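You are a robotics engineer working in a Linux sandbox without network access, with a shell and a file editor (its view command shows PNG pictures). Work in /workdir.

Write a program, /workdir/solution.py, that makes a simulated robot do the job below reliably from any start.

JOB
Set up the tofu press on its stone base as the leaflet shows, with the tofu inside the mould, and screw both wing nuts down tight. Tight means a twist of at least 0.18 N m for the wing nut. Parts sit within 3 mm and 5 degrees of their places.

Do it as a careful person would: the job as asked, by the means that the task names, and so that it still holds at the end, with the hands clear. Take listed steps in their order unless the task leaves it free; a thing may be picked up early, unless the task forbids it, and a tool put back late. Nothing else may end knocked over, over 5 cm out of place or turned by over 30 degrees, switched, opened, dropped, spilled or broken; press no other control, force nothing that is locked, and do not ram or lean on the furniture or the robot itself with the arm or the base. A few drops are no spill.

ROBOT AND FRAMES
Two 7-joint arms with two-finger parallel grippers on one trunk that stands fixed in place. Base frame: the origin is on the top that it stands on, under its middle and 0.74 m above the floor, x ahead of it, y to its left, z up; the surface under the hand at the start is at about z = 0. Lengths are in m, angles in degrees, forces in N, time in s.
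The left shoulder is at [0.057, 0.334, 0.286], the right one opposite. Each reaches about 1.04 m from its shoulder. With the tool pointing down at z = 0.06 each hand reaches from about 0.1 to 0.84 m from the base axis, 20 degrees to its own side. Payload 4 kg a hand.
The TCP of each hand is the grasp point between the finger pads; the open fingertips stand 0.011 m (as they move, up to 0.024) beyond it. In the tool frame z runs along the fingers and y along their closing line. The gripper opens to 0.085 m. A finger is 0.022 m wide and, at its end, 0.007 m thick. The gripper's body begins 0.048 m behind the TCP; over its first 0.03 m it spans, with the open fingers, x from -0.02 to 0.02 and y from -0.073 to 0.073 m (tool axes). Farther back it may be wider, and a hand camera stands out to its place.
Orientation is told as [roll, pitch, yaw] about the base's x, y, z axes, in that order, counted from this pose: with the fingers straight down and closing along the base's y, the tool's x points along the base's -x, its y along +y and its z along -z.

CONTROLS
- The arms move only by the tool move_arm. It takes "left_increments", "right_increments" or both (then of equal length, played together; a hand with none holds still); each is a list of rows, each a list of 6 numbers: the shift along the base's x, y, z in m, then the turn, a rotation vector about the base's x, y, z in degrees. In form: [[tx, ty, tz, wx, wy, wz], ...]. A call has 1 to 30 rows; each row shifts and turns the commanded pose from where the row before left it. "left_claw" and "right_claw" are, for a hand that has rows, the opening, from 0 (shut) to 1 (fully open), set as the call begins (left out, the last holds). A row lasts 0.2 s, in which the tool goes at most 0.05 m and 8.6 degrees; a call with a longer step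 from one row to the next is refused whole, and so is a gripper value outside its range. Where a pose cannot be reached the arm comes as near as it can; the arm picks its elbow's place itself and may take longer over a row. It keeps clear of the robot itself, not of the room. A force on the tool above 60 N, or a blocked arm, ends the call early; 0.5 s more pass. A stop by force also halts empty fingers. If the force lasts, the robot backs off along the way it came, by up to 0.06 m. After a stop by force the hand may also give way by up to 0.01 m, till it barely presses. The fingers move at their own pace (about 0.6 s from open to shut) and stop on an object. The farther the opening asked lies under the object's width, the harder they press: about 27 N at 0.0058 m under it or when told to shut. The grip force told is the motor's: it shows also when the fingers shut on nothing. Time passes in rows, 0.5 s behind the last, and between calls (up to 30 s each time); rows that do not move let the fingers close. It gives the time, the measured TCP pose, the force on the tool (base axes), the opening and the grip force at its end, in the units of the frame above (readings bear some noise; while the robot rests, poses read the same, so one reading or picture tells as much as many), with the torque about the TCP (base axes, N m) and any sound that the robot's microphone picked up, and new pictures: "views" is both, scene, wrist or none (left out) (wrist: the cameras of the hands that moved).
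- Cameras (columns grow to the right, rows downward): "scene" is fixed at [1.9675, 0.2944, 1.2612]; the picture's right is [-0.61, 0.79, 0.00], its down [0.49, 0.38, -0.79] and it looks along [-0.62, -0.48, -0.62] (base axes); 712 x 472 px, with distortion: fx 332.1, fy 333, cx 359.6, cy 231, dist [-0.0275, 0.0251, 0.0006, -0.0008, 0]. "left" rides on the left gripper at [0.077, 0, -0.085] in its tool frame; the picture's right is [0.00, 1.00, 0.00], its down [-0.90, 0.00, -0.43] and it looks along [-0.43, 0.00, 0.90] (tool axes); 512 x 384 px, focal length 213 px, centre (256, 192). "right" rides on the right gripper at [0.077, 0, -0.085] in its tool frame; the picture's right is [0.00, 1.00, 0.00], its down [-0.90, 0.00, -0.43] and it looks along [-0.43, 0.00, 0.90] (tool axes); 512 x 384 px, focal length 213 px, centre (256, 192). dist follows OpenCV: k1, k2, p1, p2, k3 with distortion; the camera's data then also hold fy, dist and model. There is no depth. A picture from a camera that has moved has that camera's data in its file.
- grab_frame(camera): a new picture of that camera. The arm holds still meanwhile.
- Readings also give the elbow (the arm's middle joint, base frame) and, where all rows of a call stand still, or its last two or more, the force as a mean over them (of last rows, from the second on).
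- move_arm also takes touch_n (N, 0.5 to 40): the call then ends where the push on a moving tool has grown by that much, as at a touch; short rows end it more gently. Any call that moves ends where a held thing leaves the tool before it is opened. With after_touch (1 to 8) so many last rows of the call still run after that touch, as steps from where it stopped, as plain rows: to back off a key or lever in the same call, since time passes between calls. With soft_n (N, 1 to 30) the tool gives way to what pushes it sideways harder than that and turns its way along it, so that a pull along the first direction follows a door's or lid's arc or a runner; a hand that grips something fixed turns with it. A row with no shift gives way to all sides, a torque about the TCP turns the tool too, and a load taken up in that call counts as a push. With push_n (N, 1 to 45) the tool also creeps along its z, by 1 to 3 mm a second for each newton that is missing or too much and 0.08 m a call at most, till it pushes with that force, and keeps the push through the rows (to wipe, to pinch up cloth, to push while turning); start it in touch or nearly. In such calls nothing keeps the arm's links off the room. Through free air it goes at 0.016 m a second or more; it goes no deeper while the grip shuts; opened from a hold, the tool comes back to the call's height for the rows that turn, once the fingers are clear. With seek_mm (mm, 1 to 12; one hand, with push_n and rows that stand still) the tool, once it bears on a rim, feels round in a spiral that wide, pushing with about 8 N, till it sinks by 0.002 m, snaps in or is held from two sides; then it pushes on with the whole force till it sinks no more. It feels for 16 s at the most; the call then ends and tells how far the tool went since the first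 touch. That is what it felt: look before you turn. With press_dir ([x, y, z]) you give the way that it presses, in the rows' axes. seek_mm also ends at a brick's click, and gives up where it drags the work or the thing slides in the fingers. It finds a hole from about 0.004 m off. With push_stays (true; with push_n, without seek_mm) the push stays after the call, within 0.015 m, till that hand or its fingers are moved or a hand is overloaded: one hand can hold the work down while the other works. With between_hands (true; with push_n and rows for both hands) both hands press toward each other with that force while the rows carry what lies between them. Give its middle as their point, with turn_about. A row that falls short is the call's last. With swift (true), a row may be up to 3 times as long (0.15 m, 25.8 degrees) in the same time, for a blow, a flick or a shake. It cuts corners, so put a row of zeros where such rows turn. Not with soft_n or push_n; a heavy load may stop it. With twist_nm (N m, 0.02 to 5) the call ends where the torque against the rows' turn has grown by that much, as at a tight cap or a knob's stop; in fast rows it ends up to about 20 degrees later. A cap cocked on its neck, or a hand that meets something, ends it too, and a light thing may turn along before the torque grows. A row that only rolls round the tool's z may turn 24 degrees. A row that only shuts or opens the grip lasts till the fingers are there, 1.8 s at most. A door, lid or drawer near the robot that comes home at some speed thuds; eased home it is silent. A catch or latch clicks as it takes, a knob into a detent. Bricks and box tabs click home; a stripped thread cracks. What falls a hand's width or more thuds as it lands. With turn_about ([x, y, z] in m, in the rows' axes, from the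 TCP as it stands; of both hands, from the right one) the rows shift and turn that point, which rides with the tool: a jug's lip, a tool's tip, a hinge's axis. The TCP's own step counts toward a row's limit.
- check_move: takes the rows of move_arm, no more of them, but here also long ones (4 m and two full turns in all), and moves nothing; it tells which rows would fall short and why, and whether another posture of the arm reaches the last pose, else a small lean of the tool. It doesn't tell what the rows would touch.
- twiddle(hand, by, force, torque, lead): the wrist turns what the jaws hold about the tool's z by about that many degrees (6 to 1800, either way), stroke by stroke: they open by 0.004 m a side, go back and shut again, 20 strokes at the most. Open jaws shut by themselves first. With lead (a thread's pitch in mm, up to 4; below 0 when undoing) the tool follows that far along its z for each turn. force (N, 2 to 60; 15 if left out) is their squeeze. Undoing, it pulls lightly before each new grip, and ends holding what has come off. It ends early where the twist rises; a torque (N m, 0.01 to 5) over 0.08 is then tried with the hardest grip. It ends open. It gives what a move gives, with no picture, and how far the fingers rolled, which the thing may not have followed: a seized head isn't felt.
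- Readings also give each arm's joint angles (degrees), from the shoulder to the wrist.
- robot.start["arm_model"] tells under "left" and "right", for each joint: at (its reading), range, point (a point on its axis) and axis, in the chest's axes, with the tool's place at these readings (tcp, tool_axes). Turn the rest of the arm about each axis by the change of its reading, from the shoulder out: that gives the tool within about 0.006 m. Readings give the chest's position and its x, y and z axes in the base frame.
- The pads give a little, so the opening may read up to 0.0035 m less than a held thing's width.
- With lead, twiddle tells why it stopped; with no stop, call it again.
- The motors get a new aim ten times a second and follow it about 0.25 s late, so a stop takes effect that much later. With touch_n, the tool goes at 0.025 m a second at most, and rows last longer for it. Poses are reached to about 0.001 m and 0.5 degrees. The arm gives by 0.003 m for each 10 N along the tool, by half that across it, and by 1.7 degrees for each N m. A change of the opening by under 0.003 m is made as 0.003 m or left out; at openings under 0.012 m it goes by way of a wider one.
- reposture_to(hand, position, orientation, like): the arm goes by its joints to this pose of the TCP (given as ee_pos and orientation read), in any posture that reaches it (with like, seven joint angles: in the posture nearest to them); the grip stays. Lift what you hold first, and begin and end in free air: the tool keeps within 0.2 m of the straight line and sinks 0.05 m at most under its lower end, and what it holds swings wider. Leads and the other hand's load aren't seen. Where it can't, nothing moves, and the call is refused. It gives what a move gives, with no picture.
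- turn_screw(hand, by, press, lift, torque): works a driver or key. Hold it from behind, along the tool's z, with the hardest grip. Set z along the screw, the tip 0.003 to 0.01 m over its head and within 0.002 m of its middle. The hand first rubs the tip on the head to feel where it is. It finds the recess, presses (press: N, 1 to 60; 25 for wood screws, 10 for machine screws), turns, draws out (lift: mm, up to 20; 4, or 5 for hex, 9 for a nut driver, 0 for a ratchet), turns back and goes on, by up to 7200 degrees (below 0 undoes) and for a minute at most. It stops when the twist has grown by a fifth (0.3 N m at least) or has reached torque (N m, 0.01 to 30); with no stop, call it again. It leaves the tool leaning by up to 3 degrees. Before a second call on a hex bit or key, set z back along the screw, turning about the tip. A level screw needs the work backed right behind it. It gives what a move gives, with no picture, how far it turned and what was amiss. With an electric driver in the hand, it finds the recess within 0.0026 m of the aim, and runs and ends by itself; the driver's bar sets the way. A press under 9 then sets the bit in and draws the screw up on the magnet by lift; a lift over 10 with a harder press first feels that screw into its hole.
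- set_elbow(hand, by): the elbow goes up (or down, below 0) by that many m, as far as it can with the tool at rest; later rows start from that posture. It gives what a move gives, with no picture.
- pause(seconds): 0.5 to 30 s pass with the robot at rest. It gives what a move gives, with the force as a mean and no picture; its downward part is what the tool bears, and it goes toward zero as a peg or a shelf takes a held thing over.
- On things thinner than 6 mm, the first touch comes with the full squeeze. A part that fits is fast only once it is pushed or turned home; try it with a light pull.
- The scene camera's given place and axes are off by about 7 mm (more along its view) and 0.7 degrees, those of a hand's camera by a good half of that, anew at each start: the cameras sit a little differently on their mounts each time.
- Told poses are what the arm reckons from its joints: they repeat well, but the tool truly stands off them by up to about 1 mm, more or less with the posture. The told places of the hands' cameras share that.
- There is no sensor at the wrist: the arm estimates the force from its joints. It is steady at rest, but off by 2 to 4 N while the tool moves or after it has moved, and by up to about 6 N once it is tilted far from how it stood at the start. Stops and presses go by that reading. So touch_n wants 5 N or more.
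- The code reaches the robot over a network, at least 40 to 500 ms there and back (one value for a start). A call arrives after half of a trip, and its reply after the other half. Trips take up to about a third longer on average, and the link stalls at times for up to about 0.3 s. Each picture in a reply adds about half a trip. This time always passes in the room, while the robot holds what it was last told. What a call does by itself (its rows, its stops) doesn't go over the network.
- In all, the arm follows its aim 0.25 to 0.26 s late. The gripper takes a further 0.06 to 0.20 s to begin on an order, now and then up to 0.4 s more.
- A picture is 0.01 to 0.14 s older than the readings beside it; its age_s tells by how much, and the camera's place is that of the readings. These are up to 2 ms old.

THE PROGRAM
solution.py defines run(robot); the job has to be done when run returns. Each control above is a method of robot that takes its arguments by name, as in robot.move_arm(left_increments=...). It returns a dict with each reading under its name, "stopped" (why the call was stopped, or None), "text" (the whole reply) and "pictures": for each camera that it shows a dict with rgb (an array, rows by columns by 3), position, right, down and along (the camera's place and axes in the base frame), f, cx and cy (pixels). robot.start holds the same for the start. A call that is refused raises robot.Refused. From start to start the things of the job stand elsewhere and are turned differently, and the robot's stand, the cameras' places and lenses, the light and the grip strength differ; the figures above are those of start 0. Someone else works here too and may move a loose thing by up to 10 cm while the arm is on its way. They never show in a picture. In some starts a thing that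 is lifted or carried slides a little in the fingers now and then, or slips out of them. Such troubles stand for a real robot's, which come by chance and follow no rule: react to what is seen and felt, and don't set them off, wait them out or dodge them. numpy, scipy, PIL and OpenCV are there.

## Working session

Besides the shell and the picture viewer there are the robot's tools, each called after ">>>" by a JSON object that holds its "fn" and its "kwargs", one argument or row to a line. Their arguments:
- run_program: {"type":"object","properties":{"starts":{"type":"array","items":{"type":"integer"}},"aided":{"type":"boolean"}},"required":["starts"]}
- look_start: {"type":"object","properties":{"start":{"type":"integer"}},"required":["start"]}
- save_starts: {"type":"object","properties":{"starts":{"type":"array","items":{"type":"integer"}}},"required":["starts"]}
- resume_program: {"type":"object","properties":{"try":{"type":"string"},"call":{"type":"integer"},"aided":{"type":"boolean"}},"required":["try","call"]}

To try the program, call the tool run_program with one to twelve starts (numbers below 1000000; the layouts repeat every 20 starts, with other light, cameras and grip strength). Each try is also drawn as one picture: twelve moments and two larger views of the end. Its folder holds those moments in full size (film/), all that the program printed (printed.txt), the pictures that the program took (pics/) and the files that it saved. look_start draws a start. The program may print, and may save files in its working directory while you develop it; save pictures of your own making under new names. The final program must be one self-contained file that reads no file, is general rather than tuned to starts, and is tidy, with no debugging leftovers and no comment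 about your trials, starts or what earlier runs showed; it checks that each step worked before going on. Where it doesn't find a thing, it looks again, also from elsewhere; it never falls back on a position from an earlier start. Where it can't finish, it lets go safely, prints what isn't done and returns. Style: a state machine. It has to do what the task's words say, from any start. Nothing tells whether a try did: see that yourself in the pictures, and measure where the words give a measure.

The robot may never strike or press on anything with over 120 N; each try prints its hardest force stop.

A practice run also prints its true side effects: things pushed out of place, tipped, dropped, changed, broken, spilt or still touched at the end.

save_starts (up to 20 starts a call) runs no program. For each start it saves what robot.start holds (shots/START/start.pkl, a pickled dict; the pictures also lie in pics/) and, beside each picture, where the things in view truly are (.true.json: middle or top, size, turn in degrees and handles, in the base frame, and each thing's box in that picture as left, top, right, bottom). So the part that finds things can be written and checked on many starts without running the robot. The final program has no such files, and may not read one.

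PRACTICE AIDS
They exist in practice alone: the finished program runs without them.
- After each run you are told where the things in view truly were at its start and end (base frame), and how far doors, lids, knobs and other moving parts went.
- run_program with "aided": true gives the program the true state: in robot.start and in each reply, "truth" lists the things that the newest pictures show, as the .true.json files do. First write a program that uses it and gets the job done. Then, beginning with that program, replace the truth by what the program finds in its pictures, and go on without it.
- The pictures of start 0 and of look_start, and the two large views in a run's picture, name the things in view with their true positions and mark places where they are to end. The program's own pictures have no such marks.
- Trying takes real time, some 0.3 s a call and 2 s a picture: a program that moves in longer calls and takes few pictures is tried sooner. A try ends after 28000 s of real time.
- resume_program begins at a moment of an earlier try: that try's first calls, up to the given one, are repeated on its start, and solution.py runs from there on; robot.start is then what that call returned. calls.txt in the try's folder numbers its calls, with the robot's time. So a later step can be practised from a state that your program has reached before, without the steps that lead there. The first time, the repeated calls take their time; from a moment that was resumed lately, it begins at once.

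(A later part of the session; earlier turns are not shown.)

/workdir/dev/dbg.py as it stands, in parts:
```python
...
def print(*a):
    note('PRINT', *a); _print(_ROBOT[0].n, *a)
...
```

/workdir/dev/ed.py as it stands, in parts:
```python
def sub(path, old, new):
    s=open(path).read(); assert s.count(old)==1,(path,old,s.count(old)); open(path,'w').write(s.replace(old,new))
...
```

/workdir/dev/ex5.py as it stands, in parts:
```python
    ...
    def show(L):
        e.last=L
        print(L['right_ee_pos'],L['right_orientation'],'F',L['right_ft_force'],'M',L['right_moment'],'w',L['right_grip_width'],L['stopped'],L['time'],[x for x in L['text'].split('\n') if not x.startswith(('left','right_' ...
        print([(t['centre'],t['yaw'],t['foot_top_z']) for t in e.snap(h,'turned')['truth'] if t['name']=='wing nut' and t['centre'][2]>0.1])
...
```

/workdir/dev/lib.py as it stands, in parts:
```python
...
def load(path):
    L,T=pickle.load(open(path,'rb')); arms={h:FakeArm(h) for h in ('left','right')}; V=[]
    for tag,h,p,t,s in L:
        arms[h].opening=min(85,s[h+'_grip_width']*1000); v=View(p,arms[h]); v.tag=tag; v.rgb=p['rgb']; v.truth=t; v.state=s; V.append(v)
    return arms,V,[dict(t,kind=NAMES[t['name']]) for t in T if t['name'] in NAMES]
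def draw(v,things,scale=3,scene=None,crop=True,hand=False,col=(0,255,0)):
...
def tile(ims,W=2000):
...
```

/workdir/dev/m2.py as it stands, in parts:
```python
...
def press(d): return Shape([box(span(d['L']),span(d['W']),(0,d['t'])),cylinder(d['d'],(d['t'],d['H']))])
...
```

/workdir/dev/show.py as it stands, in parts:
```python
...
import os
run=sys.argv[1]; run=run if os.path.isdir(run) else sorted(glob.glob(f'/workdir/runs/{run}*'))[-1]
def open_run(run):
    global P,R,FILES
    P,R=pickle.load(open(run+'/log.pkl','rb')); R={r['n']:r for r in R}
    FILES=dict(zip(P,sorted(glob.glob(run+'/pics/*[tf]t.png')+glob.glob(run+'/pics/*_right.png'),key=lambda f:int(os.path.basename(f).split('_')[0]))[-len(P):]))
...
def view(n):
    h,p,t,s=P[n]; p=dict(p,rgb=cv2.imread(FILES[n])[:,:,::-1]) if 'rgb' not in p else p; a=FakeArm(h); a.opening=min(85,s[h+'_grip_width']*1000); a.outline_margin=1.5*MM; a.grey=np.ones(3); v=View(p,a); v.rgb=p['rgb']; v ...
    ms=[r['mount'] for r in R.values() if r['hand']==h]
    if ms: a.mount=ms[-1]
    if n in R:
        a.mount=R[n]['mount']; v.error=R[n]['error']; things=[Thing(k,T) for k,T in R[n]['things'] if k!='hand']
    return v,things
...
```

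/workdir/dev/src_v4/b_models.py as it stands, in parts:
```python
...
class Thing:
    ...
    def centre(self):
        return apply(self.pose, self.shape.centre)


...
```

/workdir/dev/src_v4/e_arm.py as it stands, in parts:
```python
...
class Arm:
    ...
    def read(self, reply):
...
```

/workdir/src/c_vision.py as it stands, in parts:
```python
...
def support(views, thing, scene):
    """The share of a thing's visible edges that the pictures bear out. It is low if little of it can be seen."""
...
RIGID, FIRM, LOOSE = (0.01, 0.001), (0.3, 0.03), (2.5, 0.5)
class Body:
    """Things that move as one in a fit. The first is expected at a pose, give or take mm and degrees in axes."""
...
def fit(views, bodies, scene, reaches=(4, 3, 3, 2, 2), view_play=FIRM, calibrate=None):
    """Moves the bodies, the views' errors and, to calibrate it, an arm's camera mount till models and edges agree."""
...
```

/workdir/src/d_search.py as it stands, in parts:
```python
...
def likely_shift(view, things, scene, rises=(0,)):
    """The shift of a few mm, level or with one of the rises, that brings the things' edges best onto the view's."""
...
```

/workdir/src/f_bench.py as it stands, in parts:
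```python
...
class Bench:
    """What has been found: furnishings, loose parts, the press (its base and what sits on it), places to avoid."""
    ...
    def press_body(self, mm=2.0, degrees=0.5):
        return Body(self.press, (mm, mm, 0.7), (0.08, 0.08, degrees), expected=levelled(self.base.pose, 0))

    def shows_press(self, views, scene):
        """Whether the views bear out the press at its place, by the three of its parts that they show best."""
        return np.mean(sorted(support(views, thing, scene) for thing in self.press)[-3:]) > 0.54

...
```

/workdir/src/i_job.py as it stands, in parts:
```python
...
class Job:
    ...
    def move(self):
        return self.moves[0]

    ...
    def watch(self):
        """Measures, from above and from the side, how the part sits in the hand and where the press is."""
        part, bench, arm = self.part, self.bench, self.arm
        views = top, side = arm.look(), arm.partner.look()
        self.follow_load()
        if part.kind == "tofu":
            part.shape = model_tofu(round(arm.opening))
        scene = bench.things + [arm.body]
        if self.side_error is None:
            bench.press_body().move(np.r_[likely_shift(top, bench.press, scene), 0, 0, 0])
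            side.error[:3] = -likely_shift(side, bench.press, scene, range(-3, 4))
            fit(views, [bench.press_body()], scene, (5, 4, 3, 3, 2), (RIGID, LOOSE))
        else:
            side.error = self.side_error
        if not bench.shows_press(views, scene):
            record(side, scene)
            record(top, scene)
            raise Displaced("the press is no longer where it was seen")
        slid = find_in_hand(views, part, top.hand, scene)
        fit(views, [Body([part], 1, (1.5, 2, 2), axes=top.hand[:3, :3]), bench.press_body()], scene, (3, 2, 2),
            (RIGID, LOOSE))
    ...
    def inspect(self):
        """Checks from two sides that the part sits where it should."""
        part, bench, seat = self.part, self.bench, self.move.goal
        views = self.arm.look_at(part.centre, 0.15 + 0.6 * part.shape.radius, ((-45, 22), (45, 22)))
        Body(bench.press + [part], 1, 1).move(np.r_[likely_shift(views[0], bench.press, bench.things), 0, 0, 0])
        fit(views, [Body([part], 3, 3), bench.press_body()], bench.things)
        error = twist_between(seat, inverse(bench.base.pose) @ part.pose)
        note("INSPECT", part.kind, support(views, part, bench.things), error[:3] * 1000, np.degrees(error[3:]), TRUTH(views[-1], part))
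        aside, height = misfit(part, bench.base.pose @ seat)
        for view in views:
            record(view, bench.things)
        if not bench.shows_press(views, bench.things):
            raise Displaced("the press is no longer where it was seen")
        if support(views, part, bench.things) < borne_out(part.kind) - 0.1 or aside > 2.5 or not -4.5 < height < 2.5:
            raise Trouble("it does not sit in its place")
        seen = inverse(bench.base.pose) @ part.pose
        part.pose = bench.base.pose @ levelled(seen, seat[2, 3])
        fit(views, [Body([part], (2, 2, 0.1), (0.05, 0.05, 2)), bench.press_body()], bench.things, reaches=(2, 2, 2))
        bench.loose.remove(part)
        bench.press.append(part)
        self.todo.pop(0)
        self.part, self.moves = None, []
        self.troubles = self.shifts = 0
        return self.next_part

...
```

View /workdir/v/s.png

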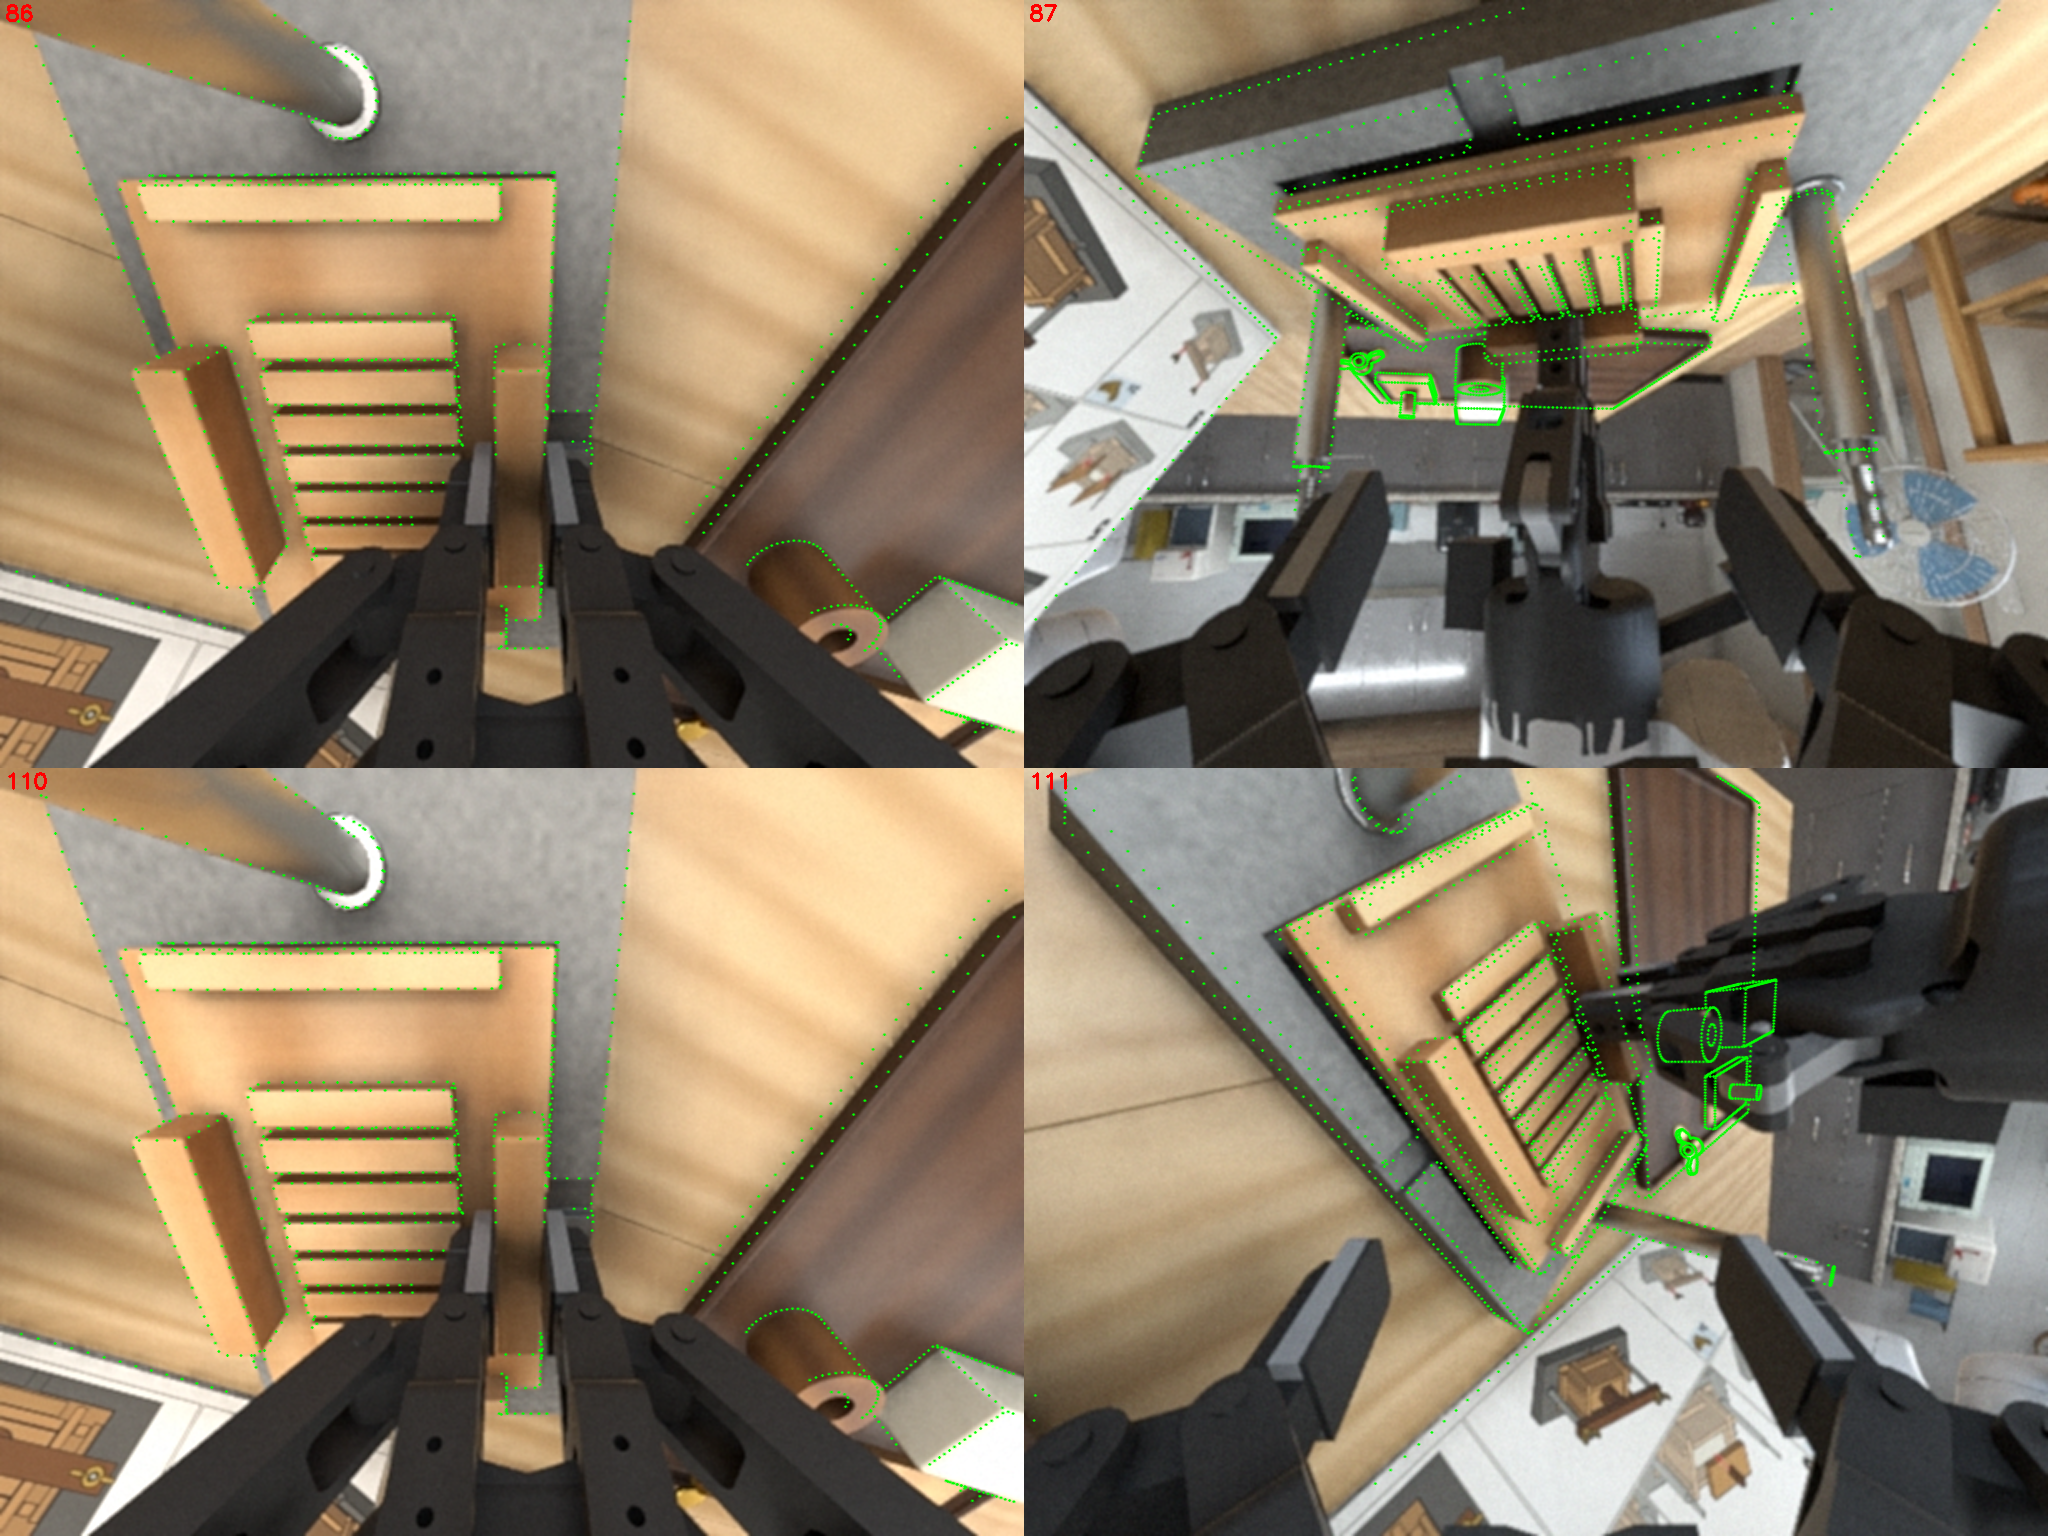

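```bash
cd /workdir && cat dev/lib.py; cat src/d_search.py; grep -a " cal " runs/03[2-5]*/notes.txt | sed -E 's/runs.//; s/.notes.txt//; s/[()]//g; s/ +/ /g'
```

```text
import glob,pickle,time,sys
exec(''.join(open(f).read() for f in sorted(glob.glob('/workdir/src/*.py'))))
np.set_printoptions(precision=2,suppress=True,linewidth=170)
class FakeArm:
    def __init__(s,name): s.name=name; s.mount=CAMERA; s.outline_margin=8*MM; s.opening=85
NAMES={'stone press base':'base','drain board':'drain board','block of tofu':'tofu','pressing board':'pressing board','round pressure block':'block','press crossbar':'crossbar','long mould board':'long board','short mould board':'short board','wing nut':'wing nut','mould board tray':'tray','tofu tray':'tray','tofu press leaflet':'leaflet'}
def load(path):
    L,T=pickle.load(open(path,'rb')); arms={h:FakeArm(h) for h in ('left','right')}; V=[]
    for tag,h,p,t,s in L:
        arms[h].opening=min(85,s[h+'_grip_width']*1000); v=View(p,arms[h]); v.tag=tag; v.rgb=p['rgb']; v.truth=t; v.state=s; V.append(v)
    return arms,V,[dict(t,kind=NAMES[t['name']]) for t in T if t['name'] in NAMES]
def draw(v,things,scale=3,scene=None,crop=True,hand=False,col=(0,255,0)):
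    im=cv2.resize(np.ascontiguousarray(v.rgb[:,:,::-1]),None,fx=scale,fy=scale,interpolation=cv2.INTER_CUBIC); A=[]
    for t in things:
        i=v.visible_edges(t,scene or things)
        if len(i): A.append(v.project(apply(t.pose,t.shape.points[i]))[0])
    if hand:
        sh=Shape(v.hand_shape.solids[2:],spacing=2); A.append(v.project(apply(v.hand,sh.points[v.facing_edges(sh,v.hand)]))[0].clip(-5,600))
    if not A: return im
    p=(np.vstack(A)+.5)*scale-.5
    for a in p: cv2.circle(im,tuple(np.round(a*8).astype(int)),6,col,-1,cv2.LINE_AA,3)
    if not crop: return im
    lo=np.maximum(p.min(0)-30,0).astype(int); hi=(p.max(0)+30).astype(int)
    return im[lo[1]:hi[1],lo[0]:hi[0]]
def tile(ims,W=2000):
    rows=[];cur=[];w=0
    for im in ims:
        if w+im.shape[1]>W and cur: rows.append(cur);cur=[];w=0
        cur.append(im);w+=im.shape[1]
    rows.append(cur); WW=max(sum(i.shape[1] for i in r) for r in rows); out=[]
    for r in rows:
        o=np.zeros((max(i.shape[0] for i in r),WW,3),np.uint8);x=0
        for i in r: o[:i.shape[0],x:x+i.shape[1]]=i;x+=i.shape[1]
        out.append(o)
    return np.vstack(out)


# ---------------------------------------------------------------- searching pictures for a thing

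def edge_directions(picture, blur=0.7):
    """Two maps of a picture's edges, by their doubled angles. The picture's fourth layer masks them."""
    dx, dy = (cv2.Sobel(picture, cv2.CV_32F, *order)[..., :3] / 8 for order in ((1, 0), (0, 1)))
    doubled = np.array([(dy * dy - dx * dx).sum(2), -2 * (dx * dy).sum(2)])
    size = np.hypot(*doubled) + 1e-9
    doubled *= picture[..., 3] / (np.sqrt(size) * (np.sqrt(size) + 0.06))
    return [cv2.GaussianBlur(layer, (0, 0), blur) - 0.7 * cv2.GaussianBlur(layer, (0, 0), 3) for layer in doubled]


class Plan:
    """A view redrawn from above on level planes around a spot, as maps of its edges."""

    def __init__(self, view, spot, half_cells, cell, image):
        self.view, self.spot, self.half_cells, self.cell, self.image = view, spot, half_cells, cell, image
        self.maps = {}

    def picture(self, height):
        to_camera = inverse(self.view.camera)
        corner = np.r_[self.spot - self.half_cells * self.cell, height]
        lens = np.array([[self.view.focal, 0, self.view.middle[0]], [0, self.view.focal, self.view.middle[1]], Z])
        homography = lens @ np.c_[to_camera[:3, :2] * self.cell, apply(to_camera, corner)]
        return cv2.warpPerspective(self.image, homography, (2 * self.half_cells + 1,) * 2,
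                                   flags=cv2.INTER_LINEAR | cv2.WARP_INVERSE_MAP, borderMode=cv2.BORDER_REPLICATE)

    def edges(self, height):
        if height not in self.maps:
            self.maps[height] = edge_directions(self.picture(height))
        return self.maps[height]


def search(views, shape, poses, reach, count=1, known=()):
    """Slides each of the poses by up to reach along x and y. Returns the count that fit the views' edges best."""
    spot = poses[0][:2, 3]
    finest = min(np.linalg.norm(view.camera[:3, 3] - poses[0][:3, 3]) / view.focal for view in views)
    cell = max(0.8 * finest, shape.radius / 55)
    slide = int(reach / cell)
    margin = int((2.2 * shape.radius + 0.02) / cell) if shape.radius < 0.05 else int(1.4 * shape.radius / cell)
    floor = max(apply(place, shape.corners)[:, 2].min() for place in poses)
    plans = [Plan(view, spot, slide + margin, cell, view.masked(known, floor)) for view in views]
    best = np.full((2 * slide + 1,) * 2, -np.inf, np.float32)
    which = np.zeros(best.shape, int)
    for number, place in enumerate(poses):
        score = sum(slide_score(plan, shape, place, slide) for plan in plans)
        which[score > best] = number
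        best = np.maximum(best, score)
    found = []
    for _ in range(count):
        row, column = np.unravel_index(best.argmax(), best.shape)
        found.append(shifted(poses[which[row, column]], np.array([column - slide, row - slide, 0]) * cell))
        cv2.circle(best, (int(column), int(row)), int(0.016 / cell), -1e6, -1)
    return found


def slide_score(plan, shape, place, slide):
    """How well the model's edges lie on the plan's edges, for each shift of up to slide cells."""
    eye = plan.view.camera[:3, 3]
    facing = plan.view.facing_edges(shape, place)
    facing = facing[np.abs(shape.tangents[facing] @ place[2, :3]) < 0.98]
    facing = facing[np.linspace(0, len(facing) - 1, min(len(facing), 120)).astype(int)]
    rays = apply(place, shape.points[facing]) - eye
    tangents = shape.tangents[facing] @ place[:3, :3].T
    angles = 2 * np.arctan2(*(tangents - rays * (tangents[:, 2] / rays[:, 2])[:, None])[:, 1::-1].T)
    layer = np.clip(plan.cell * (eye[2] - place[2, 3]) / (slide * plan.cell + MM), 4 * MM, 0.05)
    heights = np.round((rays[:, 2] + eye[2]) / layer) * layer
    spots = eye[:2] + rays[:, :2] * ((heights - eye[2]) / rays[:, 2])[:, None]
    corners = np.round((spots - plan.spot) / plan.cell).astype(int) + plan.half_cells - slide
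    size = 2 * slide + 1
    score = np.zeros((size, size), np.float32)
    for (column, row), height, angle in zip(corners, heights, angles):
        if 0 <= min(column, row) and max(column, row) <= 2 * (plan.half_cells - slide):
            for layer_map, share in zip(plan.edges(round(height, 4)), (np.cos(angle), np.sin(angle))):
                score = cv2.scaleAdd(layer_map[row:row + size, column:column + size], float(share), score)
    return score / max(len(facing), 1)


def settle(views, thing, known):
    """Tips, turns and lifts a roughly placed thing, in ever smaller steps, to where it fits the views best."""
    for share in (1, 0.5, 0.25):
        middle = pose(thing.centre)
        poses = [twisted(middle, share * np.r_[0, 0, 12 * MM * rise, np.radians((13, 13, 4)) * tips])
                 @ inverse(middle) @ thing.pose for rise, *tips in product((0, -1, 1), repeat=4)]
        thing.pose = search(views, thing.shape, poses, 0.02, known=known)[0]


def edge_score(view, maps, shape, place, chosen, shifts):
    """How well the chosen edge points of a shape lie on the view's edges, summed up, for each of the shifts."""
    points = apply(place, shape.points[chosen])
    ahead = apply(place, shape.points[chosen] + 0.5 * MM * shape.tangents[chosen])
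    angles = 2 * np.arctan2(*(view.project(ahead)[0] - view.project(points)[0]).T[::-1])
    pixels = np.float32(view.project((shifts[:, None] + points).reshape(-1, 3))[0]).reshape(len(shifts), -1, 2)
    return sum(cv2.remap(layer, pixels, None, cv2.INTER_LINEAR) @ share
               for layer, share in zip(maps, (np.cos(angles), np.sin(angles))))


def likely_shift(view, things, scene, rises=(0,)):
    """The shift of a few mm, level or with one of the rises, that brings the things' edges best onto the view's."""
    steps = np.linspace(-7, 7, 21)
    shifts = np.array(list(product(steps, steps, rises))) * MM
    maps, scores = edge_directions(view.masked(), 1.0), np.zeros(len(shifts))
    for thing in things:
        chosen = view.visible_edges(thing, scene)[::2]
        for first in range(0, len(chosen), 50):
            scores += edge_score(view, maps, thing.shape, thing.pose, chosen[first:first + 50], shifts)
    return shifts[np.argmax((scores + 1) / (1 + (shifts ** 2).sum(1) / 0.01 ** 2))]


def likely_slides(views, part, hand, scene, count=3):
    """The likeliest poses of a gripped part that may have slid along the pads and tipped about their closing line."""
    pads = hand @ pose(15 * MM * Z)
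    xs, zs = np.arange(-8, 8.1), np.arange(-6, 13.1)
    shifts = np.array([(x, 0, z) for x in xs for z in zs]) * MM @ pads[:3, :3].T
    step = np.degrees(1.4 * MM / part.shape.radius)
    tips = [pads @ pose(rotation=turn(Y, step * steps)) @ inverse(pads) for steps in range(-12, 13)]
    scores = np.zeros((len(tips), len(shifts)))
    for view in views:
        maps = edge_directions(view.masked(), 1.0)
        chosen = view.visible_edges(part, scene)
        chosen = chosen[::1 + len(chosen) // 200]
        for score, tip in zip(scores, tips if len(chosen) else []):
            score += edge_score(view, maps, part.shape, tip @ part.pose, chosen, shifts) / len(chosen)
    tops = maximum_filter(scores.reshape(len(tips), len(xs), len(zs)), 3).reshape(scores.shape)
    best = np.unravel_index(np.argsort(-scores * (scores == tops), axis=None)[:count], scores.shape)
    return [pose(shifts[shift]) @ tips[tip] @ part.pose for tip, shift in zip(*best)]


def find_in_hand(views, part, hand, scene, rounds=4):
    """Fits a gripped part anew. Returns whether it has slid; any slide but a downward one needs clear proof."""
    fits = []
    for place in [part.pose] + likely_slides(views, part, hand, scene):
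        part.pose = place
        fit(views, [Body([part], 1.2, (1.5, 3, 2), axes=hand[:3, :3])], scene, (3, 3, 2, 2), RIGID)
        merit = np.mean([support([view], part, scene) for view in views])
        if fits:
            trust, unslid = min(fits[0][0] / 0.55, 1) ** 2, fits[0][1]
            slide = (apply(part.pose @ inverse(unslid), hand[:3, 3]) - hand[:3, 3]) / MM
            merit -= trust * (0.06 + 0.04 * np.clip(np.linalg.norm(slide) + 1.2 * min(slide[2], 0), 0, 4))
        fits.append((merit, part.pose))
    best = np.argmax([merit for merit, _ in fits])
    note("   slides", np.array([merit for merit, _ in fits])) if best else None
    part.pose = fits[best][1]
    if best and rounds > 1:
        find_in_hand(views, part, hand, scene, rounds - 1)
    return best > 0
032_start0: 26 cal [0.78, 0.77, 0.81, 0.77, 0.73] [1.11 2.46 2.6 2.87 0.64 2.24]
032_start0: 52 cal [0.77, 0.73, 0.81, 0.66, 0.77] [-0.65 -0.79 -6.89 -0.18 3.38 1.46]
032_start1: 26 cal [0.81, 0.81, 0.84, 0.8, 0.81] [ 0.25 1.97 6.12 3.69 -0.85 5.45]
032_start1: 52 cal [0.8, 0.76, 0.85, 0.75, 0.8] [-2.06 -2.18 4.32 -1.35 -4.21 -0.34]
032_start13: 28 cal [0.8, 0.8, 0.84, 0.82, 0.83] [ 1.44 -1.8 -7.66 -2.28 -4.97 -2.41]
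032_start13: 54 cal [0.81, 0.78, 0.82, 0.75, 0.82] [-1.9 1.19 5.63 -1.42 0.18 -0.53]
032_start14: 26 cal [0.75, 0.76, 0.81, 0.78, 0.75] [-6.54 0.75 0.43 -7.06 -7.19 1.67]
032_start14: 52 cal [0.79, 0.77, 0.86, 0.74, 0.79] [-1.95 1.26 -3.92 4.42 5.5 -1.68]
032_start15: 26 cal [0.83, 0.78, 0.75, 0.75, 0.8] [ 1.01 -1.35 -5.73 -1.25 -3.57 0.67]
032_start15: 52 cal [0.75, 0.73, 0.82, 0.78, 0.79] [ 1.76 0.03 4.84 0.73 -4.47 2.18]
032_start16: 26 cal [0.82, 0.74, 0.83, 0.73, 0.73] [ 6.57 -3.01 -4.84 -3.16 -0.68 -1.09]
032_start16: 52 cal [0.69, 0.7, 0.78, 0.71, 0.68] [-2.44 -4.75 7.81 1.51 -8.18 -1.89]
032_start17: 26 cal [0.82, 0.78, 0.79, 0.76, 0.79] [-2.12 -1.17 8.17 2.62 -6.36 0.43]
032_start17: 52 cal [0.81, 0.8, 0.85, 0.83, 0.82] [ 0.46 0.5 -6.92 -5.53 0.27 1.17]
032_start18: 26 cal [0.78, 0.78, 0.83, 0.75, 0.78] [ 2.22 0.43 -1.6 0.33 1.25 -0.36]
032_start18: 52 cal [0.8, 0.77, 0.86, 0.77, 0.79] [ 2.33 -0.75 3.26 3.74 4.87 4.4 ]
032_start19: 26 cal [0.76, 0.79, 0.8, 0.79, 0.8] [ 2.78 -1.47 -7.52 -3.03 3. 1.37]
032_start19: 52 cal [0.8, 0.75, 0.72, 0.78, 0.77] [ 4.45 -0.38 -0.43 0.75 10.89 3.05]
032_start3: 26 cal [0.74, 0.75, 0.78, 0.77, 0.79] [ 2.05 5.41 1.15 -6.85 0.39 -1.1 ]
032_start3: 52 cal [0.8, 0.83, 0.79, 0.84, 0.83] [-4.9 -0.42 2.1 -0.62 -1.91 4.55]
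032_start6: 26 cal [0.77, 0.83, 0.81, 0.8, 0.8] [1.14 1.39 3.84 2.6 1.94 5.09]
032_start6: 52 cal [0.76, 0.78, 0.74, 0.8, 0.78] [-0.37 -5.37 5.16 -2.07 -1.71 0.99]
032_start8: 26 cal [0.87, 0.8, 0.87, 0.77, 0.79] [ 2.69 -0.74 -6.68 1.04 -7.79 0.15]
032_start8: 52 cal [0.87, 0.83, 0.9, 0.82, 0.83] [-1.81 -1.42 -4.06 -4.99 5.99 0.81]
034_start47: 29 cal [0.79, 0.77, 0.84, 0.81, 0.79, 0.83] [-0.2 -1.87 5.21 -0.52 3.54 4.5 ]
034_start47: 58 cal [0.83, 0.75, 0.81, 0.77, 0.8, 0.81] [-2.07 1.39 6.54 1.78 1.06 3.02]
034_start49: 30 cal [0.78, 0.79, 0.81, 0.83, 0.79, 0.85] [ 3. 0.49 -3.46 -4.05 -4.57 7.68]
034_start49: 59 cal [0.83, 0.85, 0.77, 0.82, 0.8, 0.83] [-3.65 -1.11 10.9 3.14 -1.78 -0.26]
034_start50: 29 cal [0.86, 0.79, 0.85, 0.81, 0.82, 0.82] [-0.15 1.02 0.34 -3.97 -3.59 -5.2 ]
034_start50: 58 cal [0.79, 0.77, 0.81, 0.72, 0.72, 0.73] [-2.28 -0.59 3.04 -0.11 1.72 1.16]
035_start15: 29 cal [0.84, 0.77, 0.76, 0.74, 0.79, 0.82] [ 0.57 -1.27 -4.74 -2.24 -2.51 3.54]
035_start15: 58 cal [0.76, 0.76, 0.85, 0.79, 0.76, 0.76] [ 0.04 -0.51 4.17 1.27 1.26 -3.05]
035_start16: 29 cal [0.83, 0.76, 0.83, 0.73, 0.73, 0.78] [ 6.54 -2.97 -5.21 -4.6 -0.37 0.65]
035_start16: 58 cal [0.69, 0.7, 0.79, 0.71, 0.66, 0.76] [-2.26 -3.1 9.4 4.42 -8.87 4.36]
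035_start17: 29 cal [0.81, 0.77, 0.79, 0.76, 0.79, 0.79] [-2.29 -1.3 9.06 2.88 -6.07 -0.56]
035_start17: 58 cal [0.79, 0.8, 0.86, 0.83, 0.82, 0.81] [ 0.33 0.67 -6.33 -5.52 0.57 2.69]
035_start3: 29 cal [0.74, 0.78, 0.75, 0.76, 0.8, 0.8] [ 2.1 6.42 1.76 -6.78 0.2 5.82]
035_start3: 58 cal [0.8, 0.82, 0.77, 0.84, 0.85, 0.77] [-4.25 -1.35 2.68 -1.68 -4.1 -0.74]
035_start44: 29 cal [0.79, 0.81, 0.84, 0.79, 0.77, 0.79] [-2.25 -1.84 -1.51 1.61 -1.48 -1.53]
035_start44: 58 cal [0.81, 0.77, 0.85, 0.74, 0.81, 0.81] [-0.3 -0.35 7.19 0.94 0.84 2.59]
035_start45: 29 cal [0.81, 0.76, 0.84, 0.73, 0.75, 0.8] [ 3.31 2.3 -0.65 2.67 8.32 0.55]
035_start45: 58 cal [0.82, 0.79, 0.84, 0.8, 0.81, 0.79] [ 4.64 -1.77 -4.96 5.56 -11.14 2.22]
035_start6: 29 cal [0.78, 0.8, 0.82, 0.81, 0.8, 0.77] [1.27 1.93 5.03 3.78 1.2 7.78]
035_start6: 60 cal [0.77, 0.79, 0.73, 0.78, 0.78, 0.72] [-0.45 -5.86 6.11 -2.08 -1.69 -3.89]
035_start8: 29 cal [0.86, 0.82, 0.85, 0.79, 0.79, 0.84] [ 2.87 -0.33 -6.37 0.55 -8.43 3.67]
035_start8: 58 cal [0.87, 0.82, 0.87, 0.82, 0.82, 0.81] [-1.51 -1.28 -3.88 -5.48 5.58 2.93]
```

```bash
cd /workdir && python - <<'E'
import pickle,glob,numpy as np
np.set_printoptions(precision=2,suppress=True,linewidth=200)
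for d in sorted(glob.glob('runs/035*'))+sorted(glob.glob('runs/033*')):
    try: P,R=pickle.load(open(d+'/log.pkl','rb'))
    except Exception as e: print(d,e); continue
    n=sorted(P)[4]; T=[t for t in P[n][2] if t['name']=='stone press base'][0]
    b=[p for k,p in R[0]['things'] if k=='base'][0]
    print(d,{k:v for k,v in T.items() if k in('centre','top','size','tilt','yaw','turn')},b[:3,3]*1000)
E
```

```text
runs/035_start15 {'centre': [0.496, -0.025, 0.076], 'size': [0.25, 0.15, 0.153], 'yaw': -150.0, 'tilt': 0} [496.93 -24.63  -1.09]
runs/035_start16 {'centre': [0.467, 0.01, 0.076], 'size': [0.25, 0.15, 0.153], 'yaw': -156.0, 'tilt': 0} [469.68   8.75  -1.59]
runs/035_start17 {'centre': [0.566, 0.017, 0.076], 'size': [0.25, 0.15, 0.153], 'yaw': 56.0, 'tilt': 0} [567.59  16.87  -0.98]
runs/035_start3 {'centre': [0.524, 0.03, 0.076], 'size': [0.25, 0.15, 0.153], 'yaw': 96.0, 'tilt': 0} [523.98  30.8   -0.43]
runs/035_start44 {'centre': [0.513, -0.023, 0.076], 'size': [0.25, 0.15, 0.153], 'yaw': 168.0, 'tilt': 0} [512.68 -21.68  -0.77]
runs/035_start45 {'centre': [0.512, 0.013, 0.076], 'size': [0.25, 0.15, 0.153], 'yaw': -166.0, 'tilt': 0} [513.05  12.82  -0.93]
runs/035_start6 {'centre': [0.468, -0.024, 0.076], 'size': [0.25, 0.15, 0.153], 'yaw': -92.0, 'tilt': 0} [469.11 -25.04  -0.86]
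runs/035_start8 {'centre': [0.523, -0.083, 0.076], 'size': [0.25, 0.15, 0.153], 'yaw': -176.0, 'tilt': 0} [523.23 -80.98  -0.49]
runs/033_start3 [Errno 2] No such file or directory: 'runs/033_start3/log.pkl'
```

```bash
cd /workdir && cat > dev/t1.py <<'E'
import sys; sys.argv=['x','035_start16']; __name__='x'
exec(open('/workdir/dev/show.py').read())
ims=[]
for n in (84,87,111,135):
    v,things=view(n); press=[t for t in things if t.kind=='base']; part=[t for t in things if t.kind=='drain board']
    scene=things
    print(n,'err',v.error*1000,'sup',support([v],press[0],scene),support([v],part[0],scene), v.state['left_joint angles'])
    v.error=np.zeros(6)
    print('  zero',support([v],press[0],scene),support([v],part[0],scene))
    if n in(87,111): ims.append(draw(v,press+part,scale=2,scene=scene,crop=False))
    print('  shift',likely_shift(v,press,scene,range(-3,4))*1000,likely_shift(v,press+part,scene,range(-7,8))*1000)
    v.error[:3]=-likely_shift(v,press+part,scene,range(-7,8))
    fit([v],[Body(press+part,0.01,0.001)],scene,(5,4,3,3,2),LOOSE)
    print('  fit',v.error*1000,support([v],press[0],scene),support([v],part[0],scene))
    if n in(87,111): ims.append(draw(v,press+part,scale=2,scene=scene,crop=False))
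cv2.imwrite('/workdir/v/s.png',tile(ims,2100))
E
python dev/t1.py
```

```text
84 err [-1.42 -0.45  0.24  5.48 -9.98  5.24] sup 0.19066885500728897 0.24707603663504293 [9.9, 33.9, 6.9, 122.7, -84.3, 51.0, -31.7]
  zero 0.1330367657147353 0.2282450349790839
  shift [ 0.7  2.1 -3. ] [ 0.7  2.1 -3. ]
  fit [-1.9  -2.65  3.32  3.27 -9.79  0.33] 0.6732485664216492 0.7466994410540754
87 err [-1.42 -0.45  0.24  5.48 -9.98  5.24] sup 0.17887557651688937 0.19177605769161385 [10.0, 33.9, 6.9, 122.6, -84.3, 51.0, -31.7]
  zero 0.1425793452602333 0.19976842451636856
  shift [ 0.7  2.1 -3. ] [ 0.7  2.1 -3. ]
  fit [-2.06 -2.92  3.17  2.66 -9.68  0.17] 0.5903499738618365 0.7644037117174677
111 err [-1.54 -0.05 -0.87 -5.37 -8.75  4.41] sup 0.32635621038568624 0.25257876973946797 [0.9, 37.4, -0.1, 127.3, -85.1, 48.7, 81.4]
  zero 0.19778998423255678 0.19650361128475682
  shift [ 0.7  2.8 -2. ] [ 1.4  2.8 -3. ]
  fit [-1.69 -1.88  2.96 -6.49 -8.56 -3.33] 0.7311435748451427 0.7532378897668047
135 err [-1.47  0.46 -0.8  -2.43 -3.8   5.29] sup 0.2116549543026084 0.16462908701580742 [15.4, 40.9, 26.3, 101.5, -64.3, 79.1, -35.7]
  zero 0.18051274769551512 0.1681564639236854
  shift [ 1.4  3.5 -2. ] [ 1.4  2.8 -3. ]
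  fit [-2.39 -2.74  3.75  1.66 -8.34 -1.83] 0.691364946393841 0.7287084723876809
```

View /workdir/v/s.png

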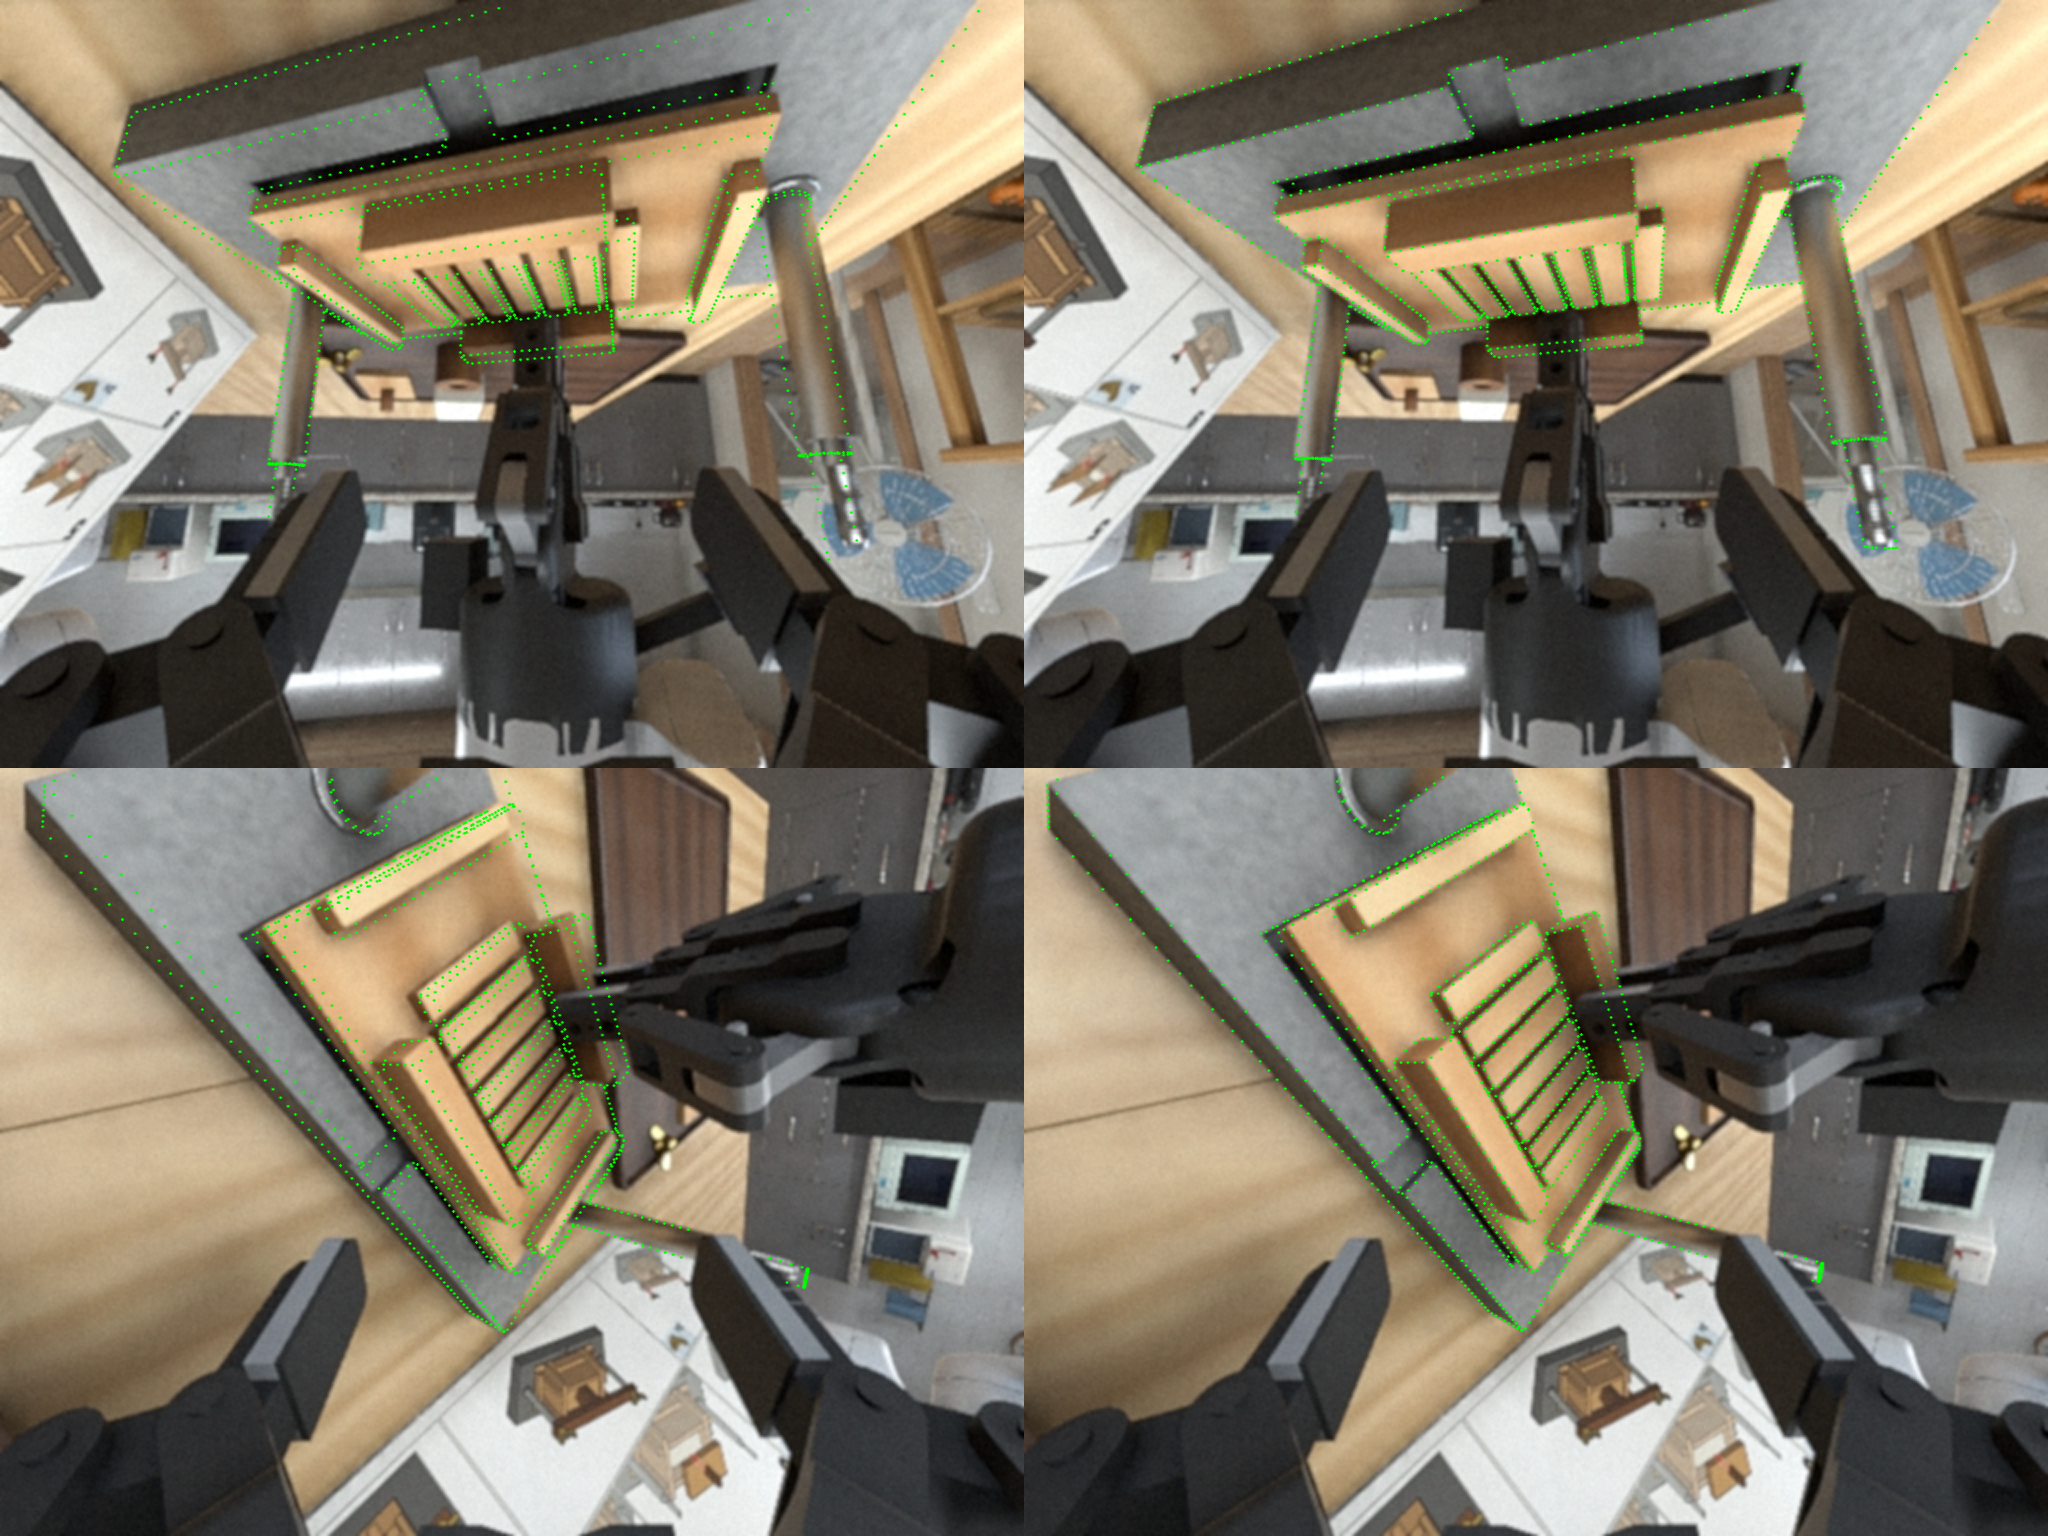

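```bash
cd /workdir && cat dev/ed.py && cp -r src dev/src_v5 && cat > /tmp/e.py <<'E'
exec(open('/workdir/dev/ed.py').read())
sub('d_search','''def likely_shift(view, things, scene, rises=(0,)):
    """The shift of a few mm, level or with one of the rises, that brings the things' edges best onto the view's."""
    steps = np.linspace(-7, 7, 21)
''','''def peaks(scores, count):
    """The flat indices of the highest local maxima in an array."""
    return np.argsort(np.where(scores == maximum_filter(scores, 3), -scores, np.inf), axis=None)[:count]


def likely_shifts(view, things, scene, rises=(0,), count=1):
    """The shifts of a few mm, level or with one of the rises, that bring the things' edges best onto the view's."""
    steps = np.linspace(-7, 7, 21)
''')
sub('d_search','''    return shifts[np.argmax((scores + 1) / (1 + (shifts ** 2).sum(1) / 0.01 ** 2))]
''','''    scores = (scores + 1) / (1 + (shifts ** 2).sum(1) / 0.012 ** 2)
    return shifts[peaks(scores.reshape(len(steps), len(steps), -1), count)]


def align(view, things, scene):
    """Finds how far a view is off, by things whose places the other arm's camera has given."""
    fits = []
    for shift in likely_shifts(view, things, scene, range(-7, 8), 4):
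        view.error = np.r_[-shift, 0, 0, 0]
        fit([view], [Body(things, *RIGID)], scene, (5, 4, 3, 3, 2), LOOSE)
        fits.append((sum(support([view], thing, scene) for thing in things), view.error))
    view.error = max(fits, key=lambda option: option[0])[1]
''')
sub('d_search','''    tops = maximum_filter(scores.reshape(len(tips), len(xs), len(zs)), 3).reshape(scores.shape)
    best = np.unravel_index(np.argsort(-scores * (scores == tops), axis=None)[:count], scores.shape)
''','''    best = np.unravel_index(peaks(scores.reshape(len(tips), len(xs), len(zs)), count), scores.shape)
''')
sub('f_bench','''    def shows_press(self''','''    def nudge_press(self, view, scene, riders=()):
        """Shifts the press, and the riders with it, to where a view shows it within a few mm."""
        Body([*self.press, *riders], 1, 1).move(np.r_[likely_shifts(view, self.press, scene)[0], 0, 0, 0])

    def shows_press(self''')
sub('i_job','''            bench.press_body().move(np.r_[likely_shift(top, bench.press, scene), 0, 0, 0])
            side.error[:3] = -likely_shift(side, bench.press, scene, range(-3, 4))
            fit(views, [bench.press_body()], scene, (5, 4, 3, 3, 2), (RIGID, LOOSE))
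''','''            bench.nudge_press(top, scene)
            align(side, bench.press, scene)
            fit(views, [bench.press_body()], scene, (4, 3, 3, 2), (RIGID, LOOSE))
''')
sub('i_job','''        Body(bench.press + [part], 1, 1).move(np.r_[likely_shift(views[0], bench.press, bench.things), 0, 0, 0])
''','''        bench.nudge_press(views[0], bench.things, [part])
''')
E
python /tmp/e.py; cat > dev/t2.py <<'E'
import sys,re; runs=sys.argv[1:]; sys.argv=['x',runs[0]]; __name__='x'
exec(open('/workdir/dev/show.py').read())
for run in runs:
    d=sorted(glob.glob(f'/workdir/runs/{run}'))[-1]; open_run(d)
    L=[l.split() for l in open(d+'/notes.txt',errors='ignore')]
    firsts=[int(L[i][0])+2 for i in range(1,len(L)) if len(L[i])>1 and L[i][1]=='lower' and L[i-1][1]=='spot']
    out=[]
    for n in firsts:
        if n not in R or n-1 not in R: continue
        top,things=view(n-1); side,_=view(n); h=top.arm.name
        base=[t for t in things if t.kind=='base'][0]
        b=Bench(); 
        def onpress(t): return t.kind not in('tray','leaflet') and np.linalg.norm(t.centre[:2]-base.centre[:2])<0.12
        cand=[t for t in things if onpress(t)]
        i0=things.index(base); b.press=things[i0:]
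        scene=things+[Thing('hand',top.hand,top.hand_shape)]
        old=[np.mean(sorted(support([v],t,scene) for t in b.press)[-3:]) for v in (top,side)]; olde=side.error.copy()
        side.error=np.zeros(6); t0=time.time()
        b.press_body().move(np.r_[np.random.RandomState(n).randn(2)*1.5e-3,0,0,0,0])
        b.nudge_press(top,scene); align(side,b.press,scene); fit([top,side],[b.press_body()],scene,(4,3,3,2),(RIGID,LOOSE))
        new=[np.mean(sorted(support([v],t,scene) for t in b.press)[-3:]) for v in (top,side)]
        both=np.mean(sorted(support([top,side],t,scene) for t in b.press)[-3:])
        out.append('%d%s %.2f/%.2f>%.2f/%.2f=%.2f %s'%(n,h[0],*old,*new,both,np.int32(np.round(side.error*1000)) if both<0.65 or abs(new[1]-old[1])>0.1 else ''))
    print(run,'%.1fs'%(time.time()-t0),' | '.join(out),flush=True)
E
python dev/t2.py 035_start16 035_start6 035_start3 035_start44
```

```text
def sub(path, old, new):
    s=open(path).read(); assert s.count(old)==1,(path,old,s.count(old)); open(path,'w').write(s.replace(old,new))
def between(path, a, b, new):
    s=open(path).read(); i=s.index(a); j=s.index(b,i) if b else len(s); open(path,'w').write(s[:i]+new+s[j:])Traceback (most recent call last):
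  File "/tmp/e.py", line 2, in <module>
    sub('d_search','''def likely_shift(view, things, scene, rises=(0,)):
    ~~~^^^^^^^^^^^^^^^^^^^^^^^^^^^^^^^^^^^^^^^^^^^^^^^^^^^^^^^^^^^^^^^^^
        """The shift of a few mm, level or with one of the rises, that brings the things' edges best onto the view's."""
        ^^^^^^^^^^^^^^^^^^^^^^^^^^^^^^^^^^^^^^^^^^^^^^^^^^^^^^^^^^^^^^^^^^^^^^^^^^^^^^^^^^^^^^^^^^^^^^^^^^^^^^^^^^^^^^^^
    ...<8 lines>...
        steps = np.linspace(-7, 7, 21)
        ^^^^^^^^^^^^^^^^^^^^^^^^^^^^^^
    ''')
    ^^^^
  File "<string>", line 2, in sub
FileNotFoundError: [Errno 2] No such file or directory: 'd_search'
Traceback (most recent call last):
  File "/workdir/dev/t2.py", line 20, in <module>
    b.nudge_press(top,scene); align(side,b.press,scene); fit([top,side],[b.press_body()],scene,(4,3,3,2),(RIGID,LOOSE))
    ^^^^^^^^^^^^^
AttributeError: 'Bench' object has no attribute 'nudge_press'
```

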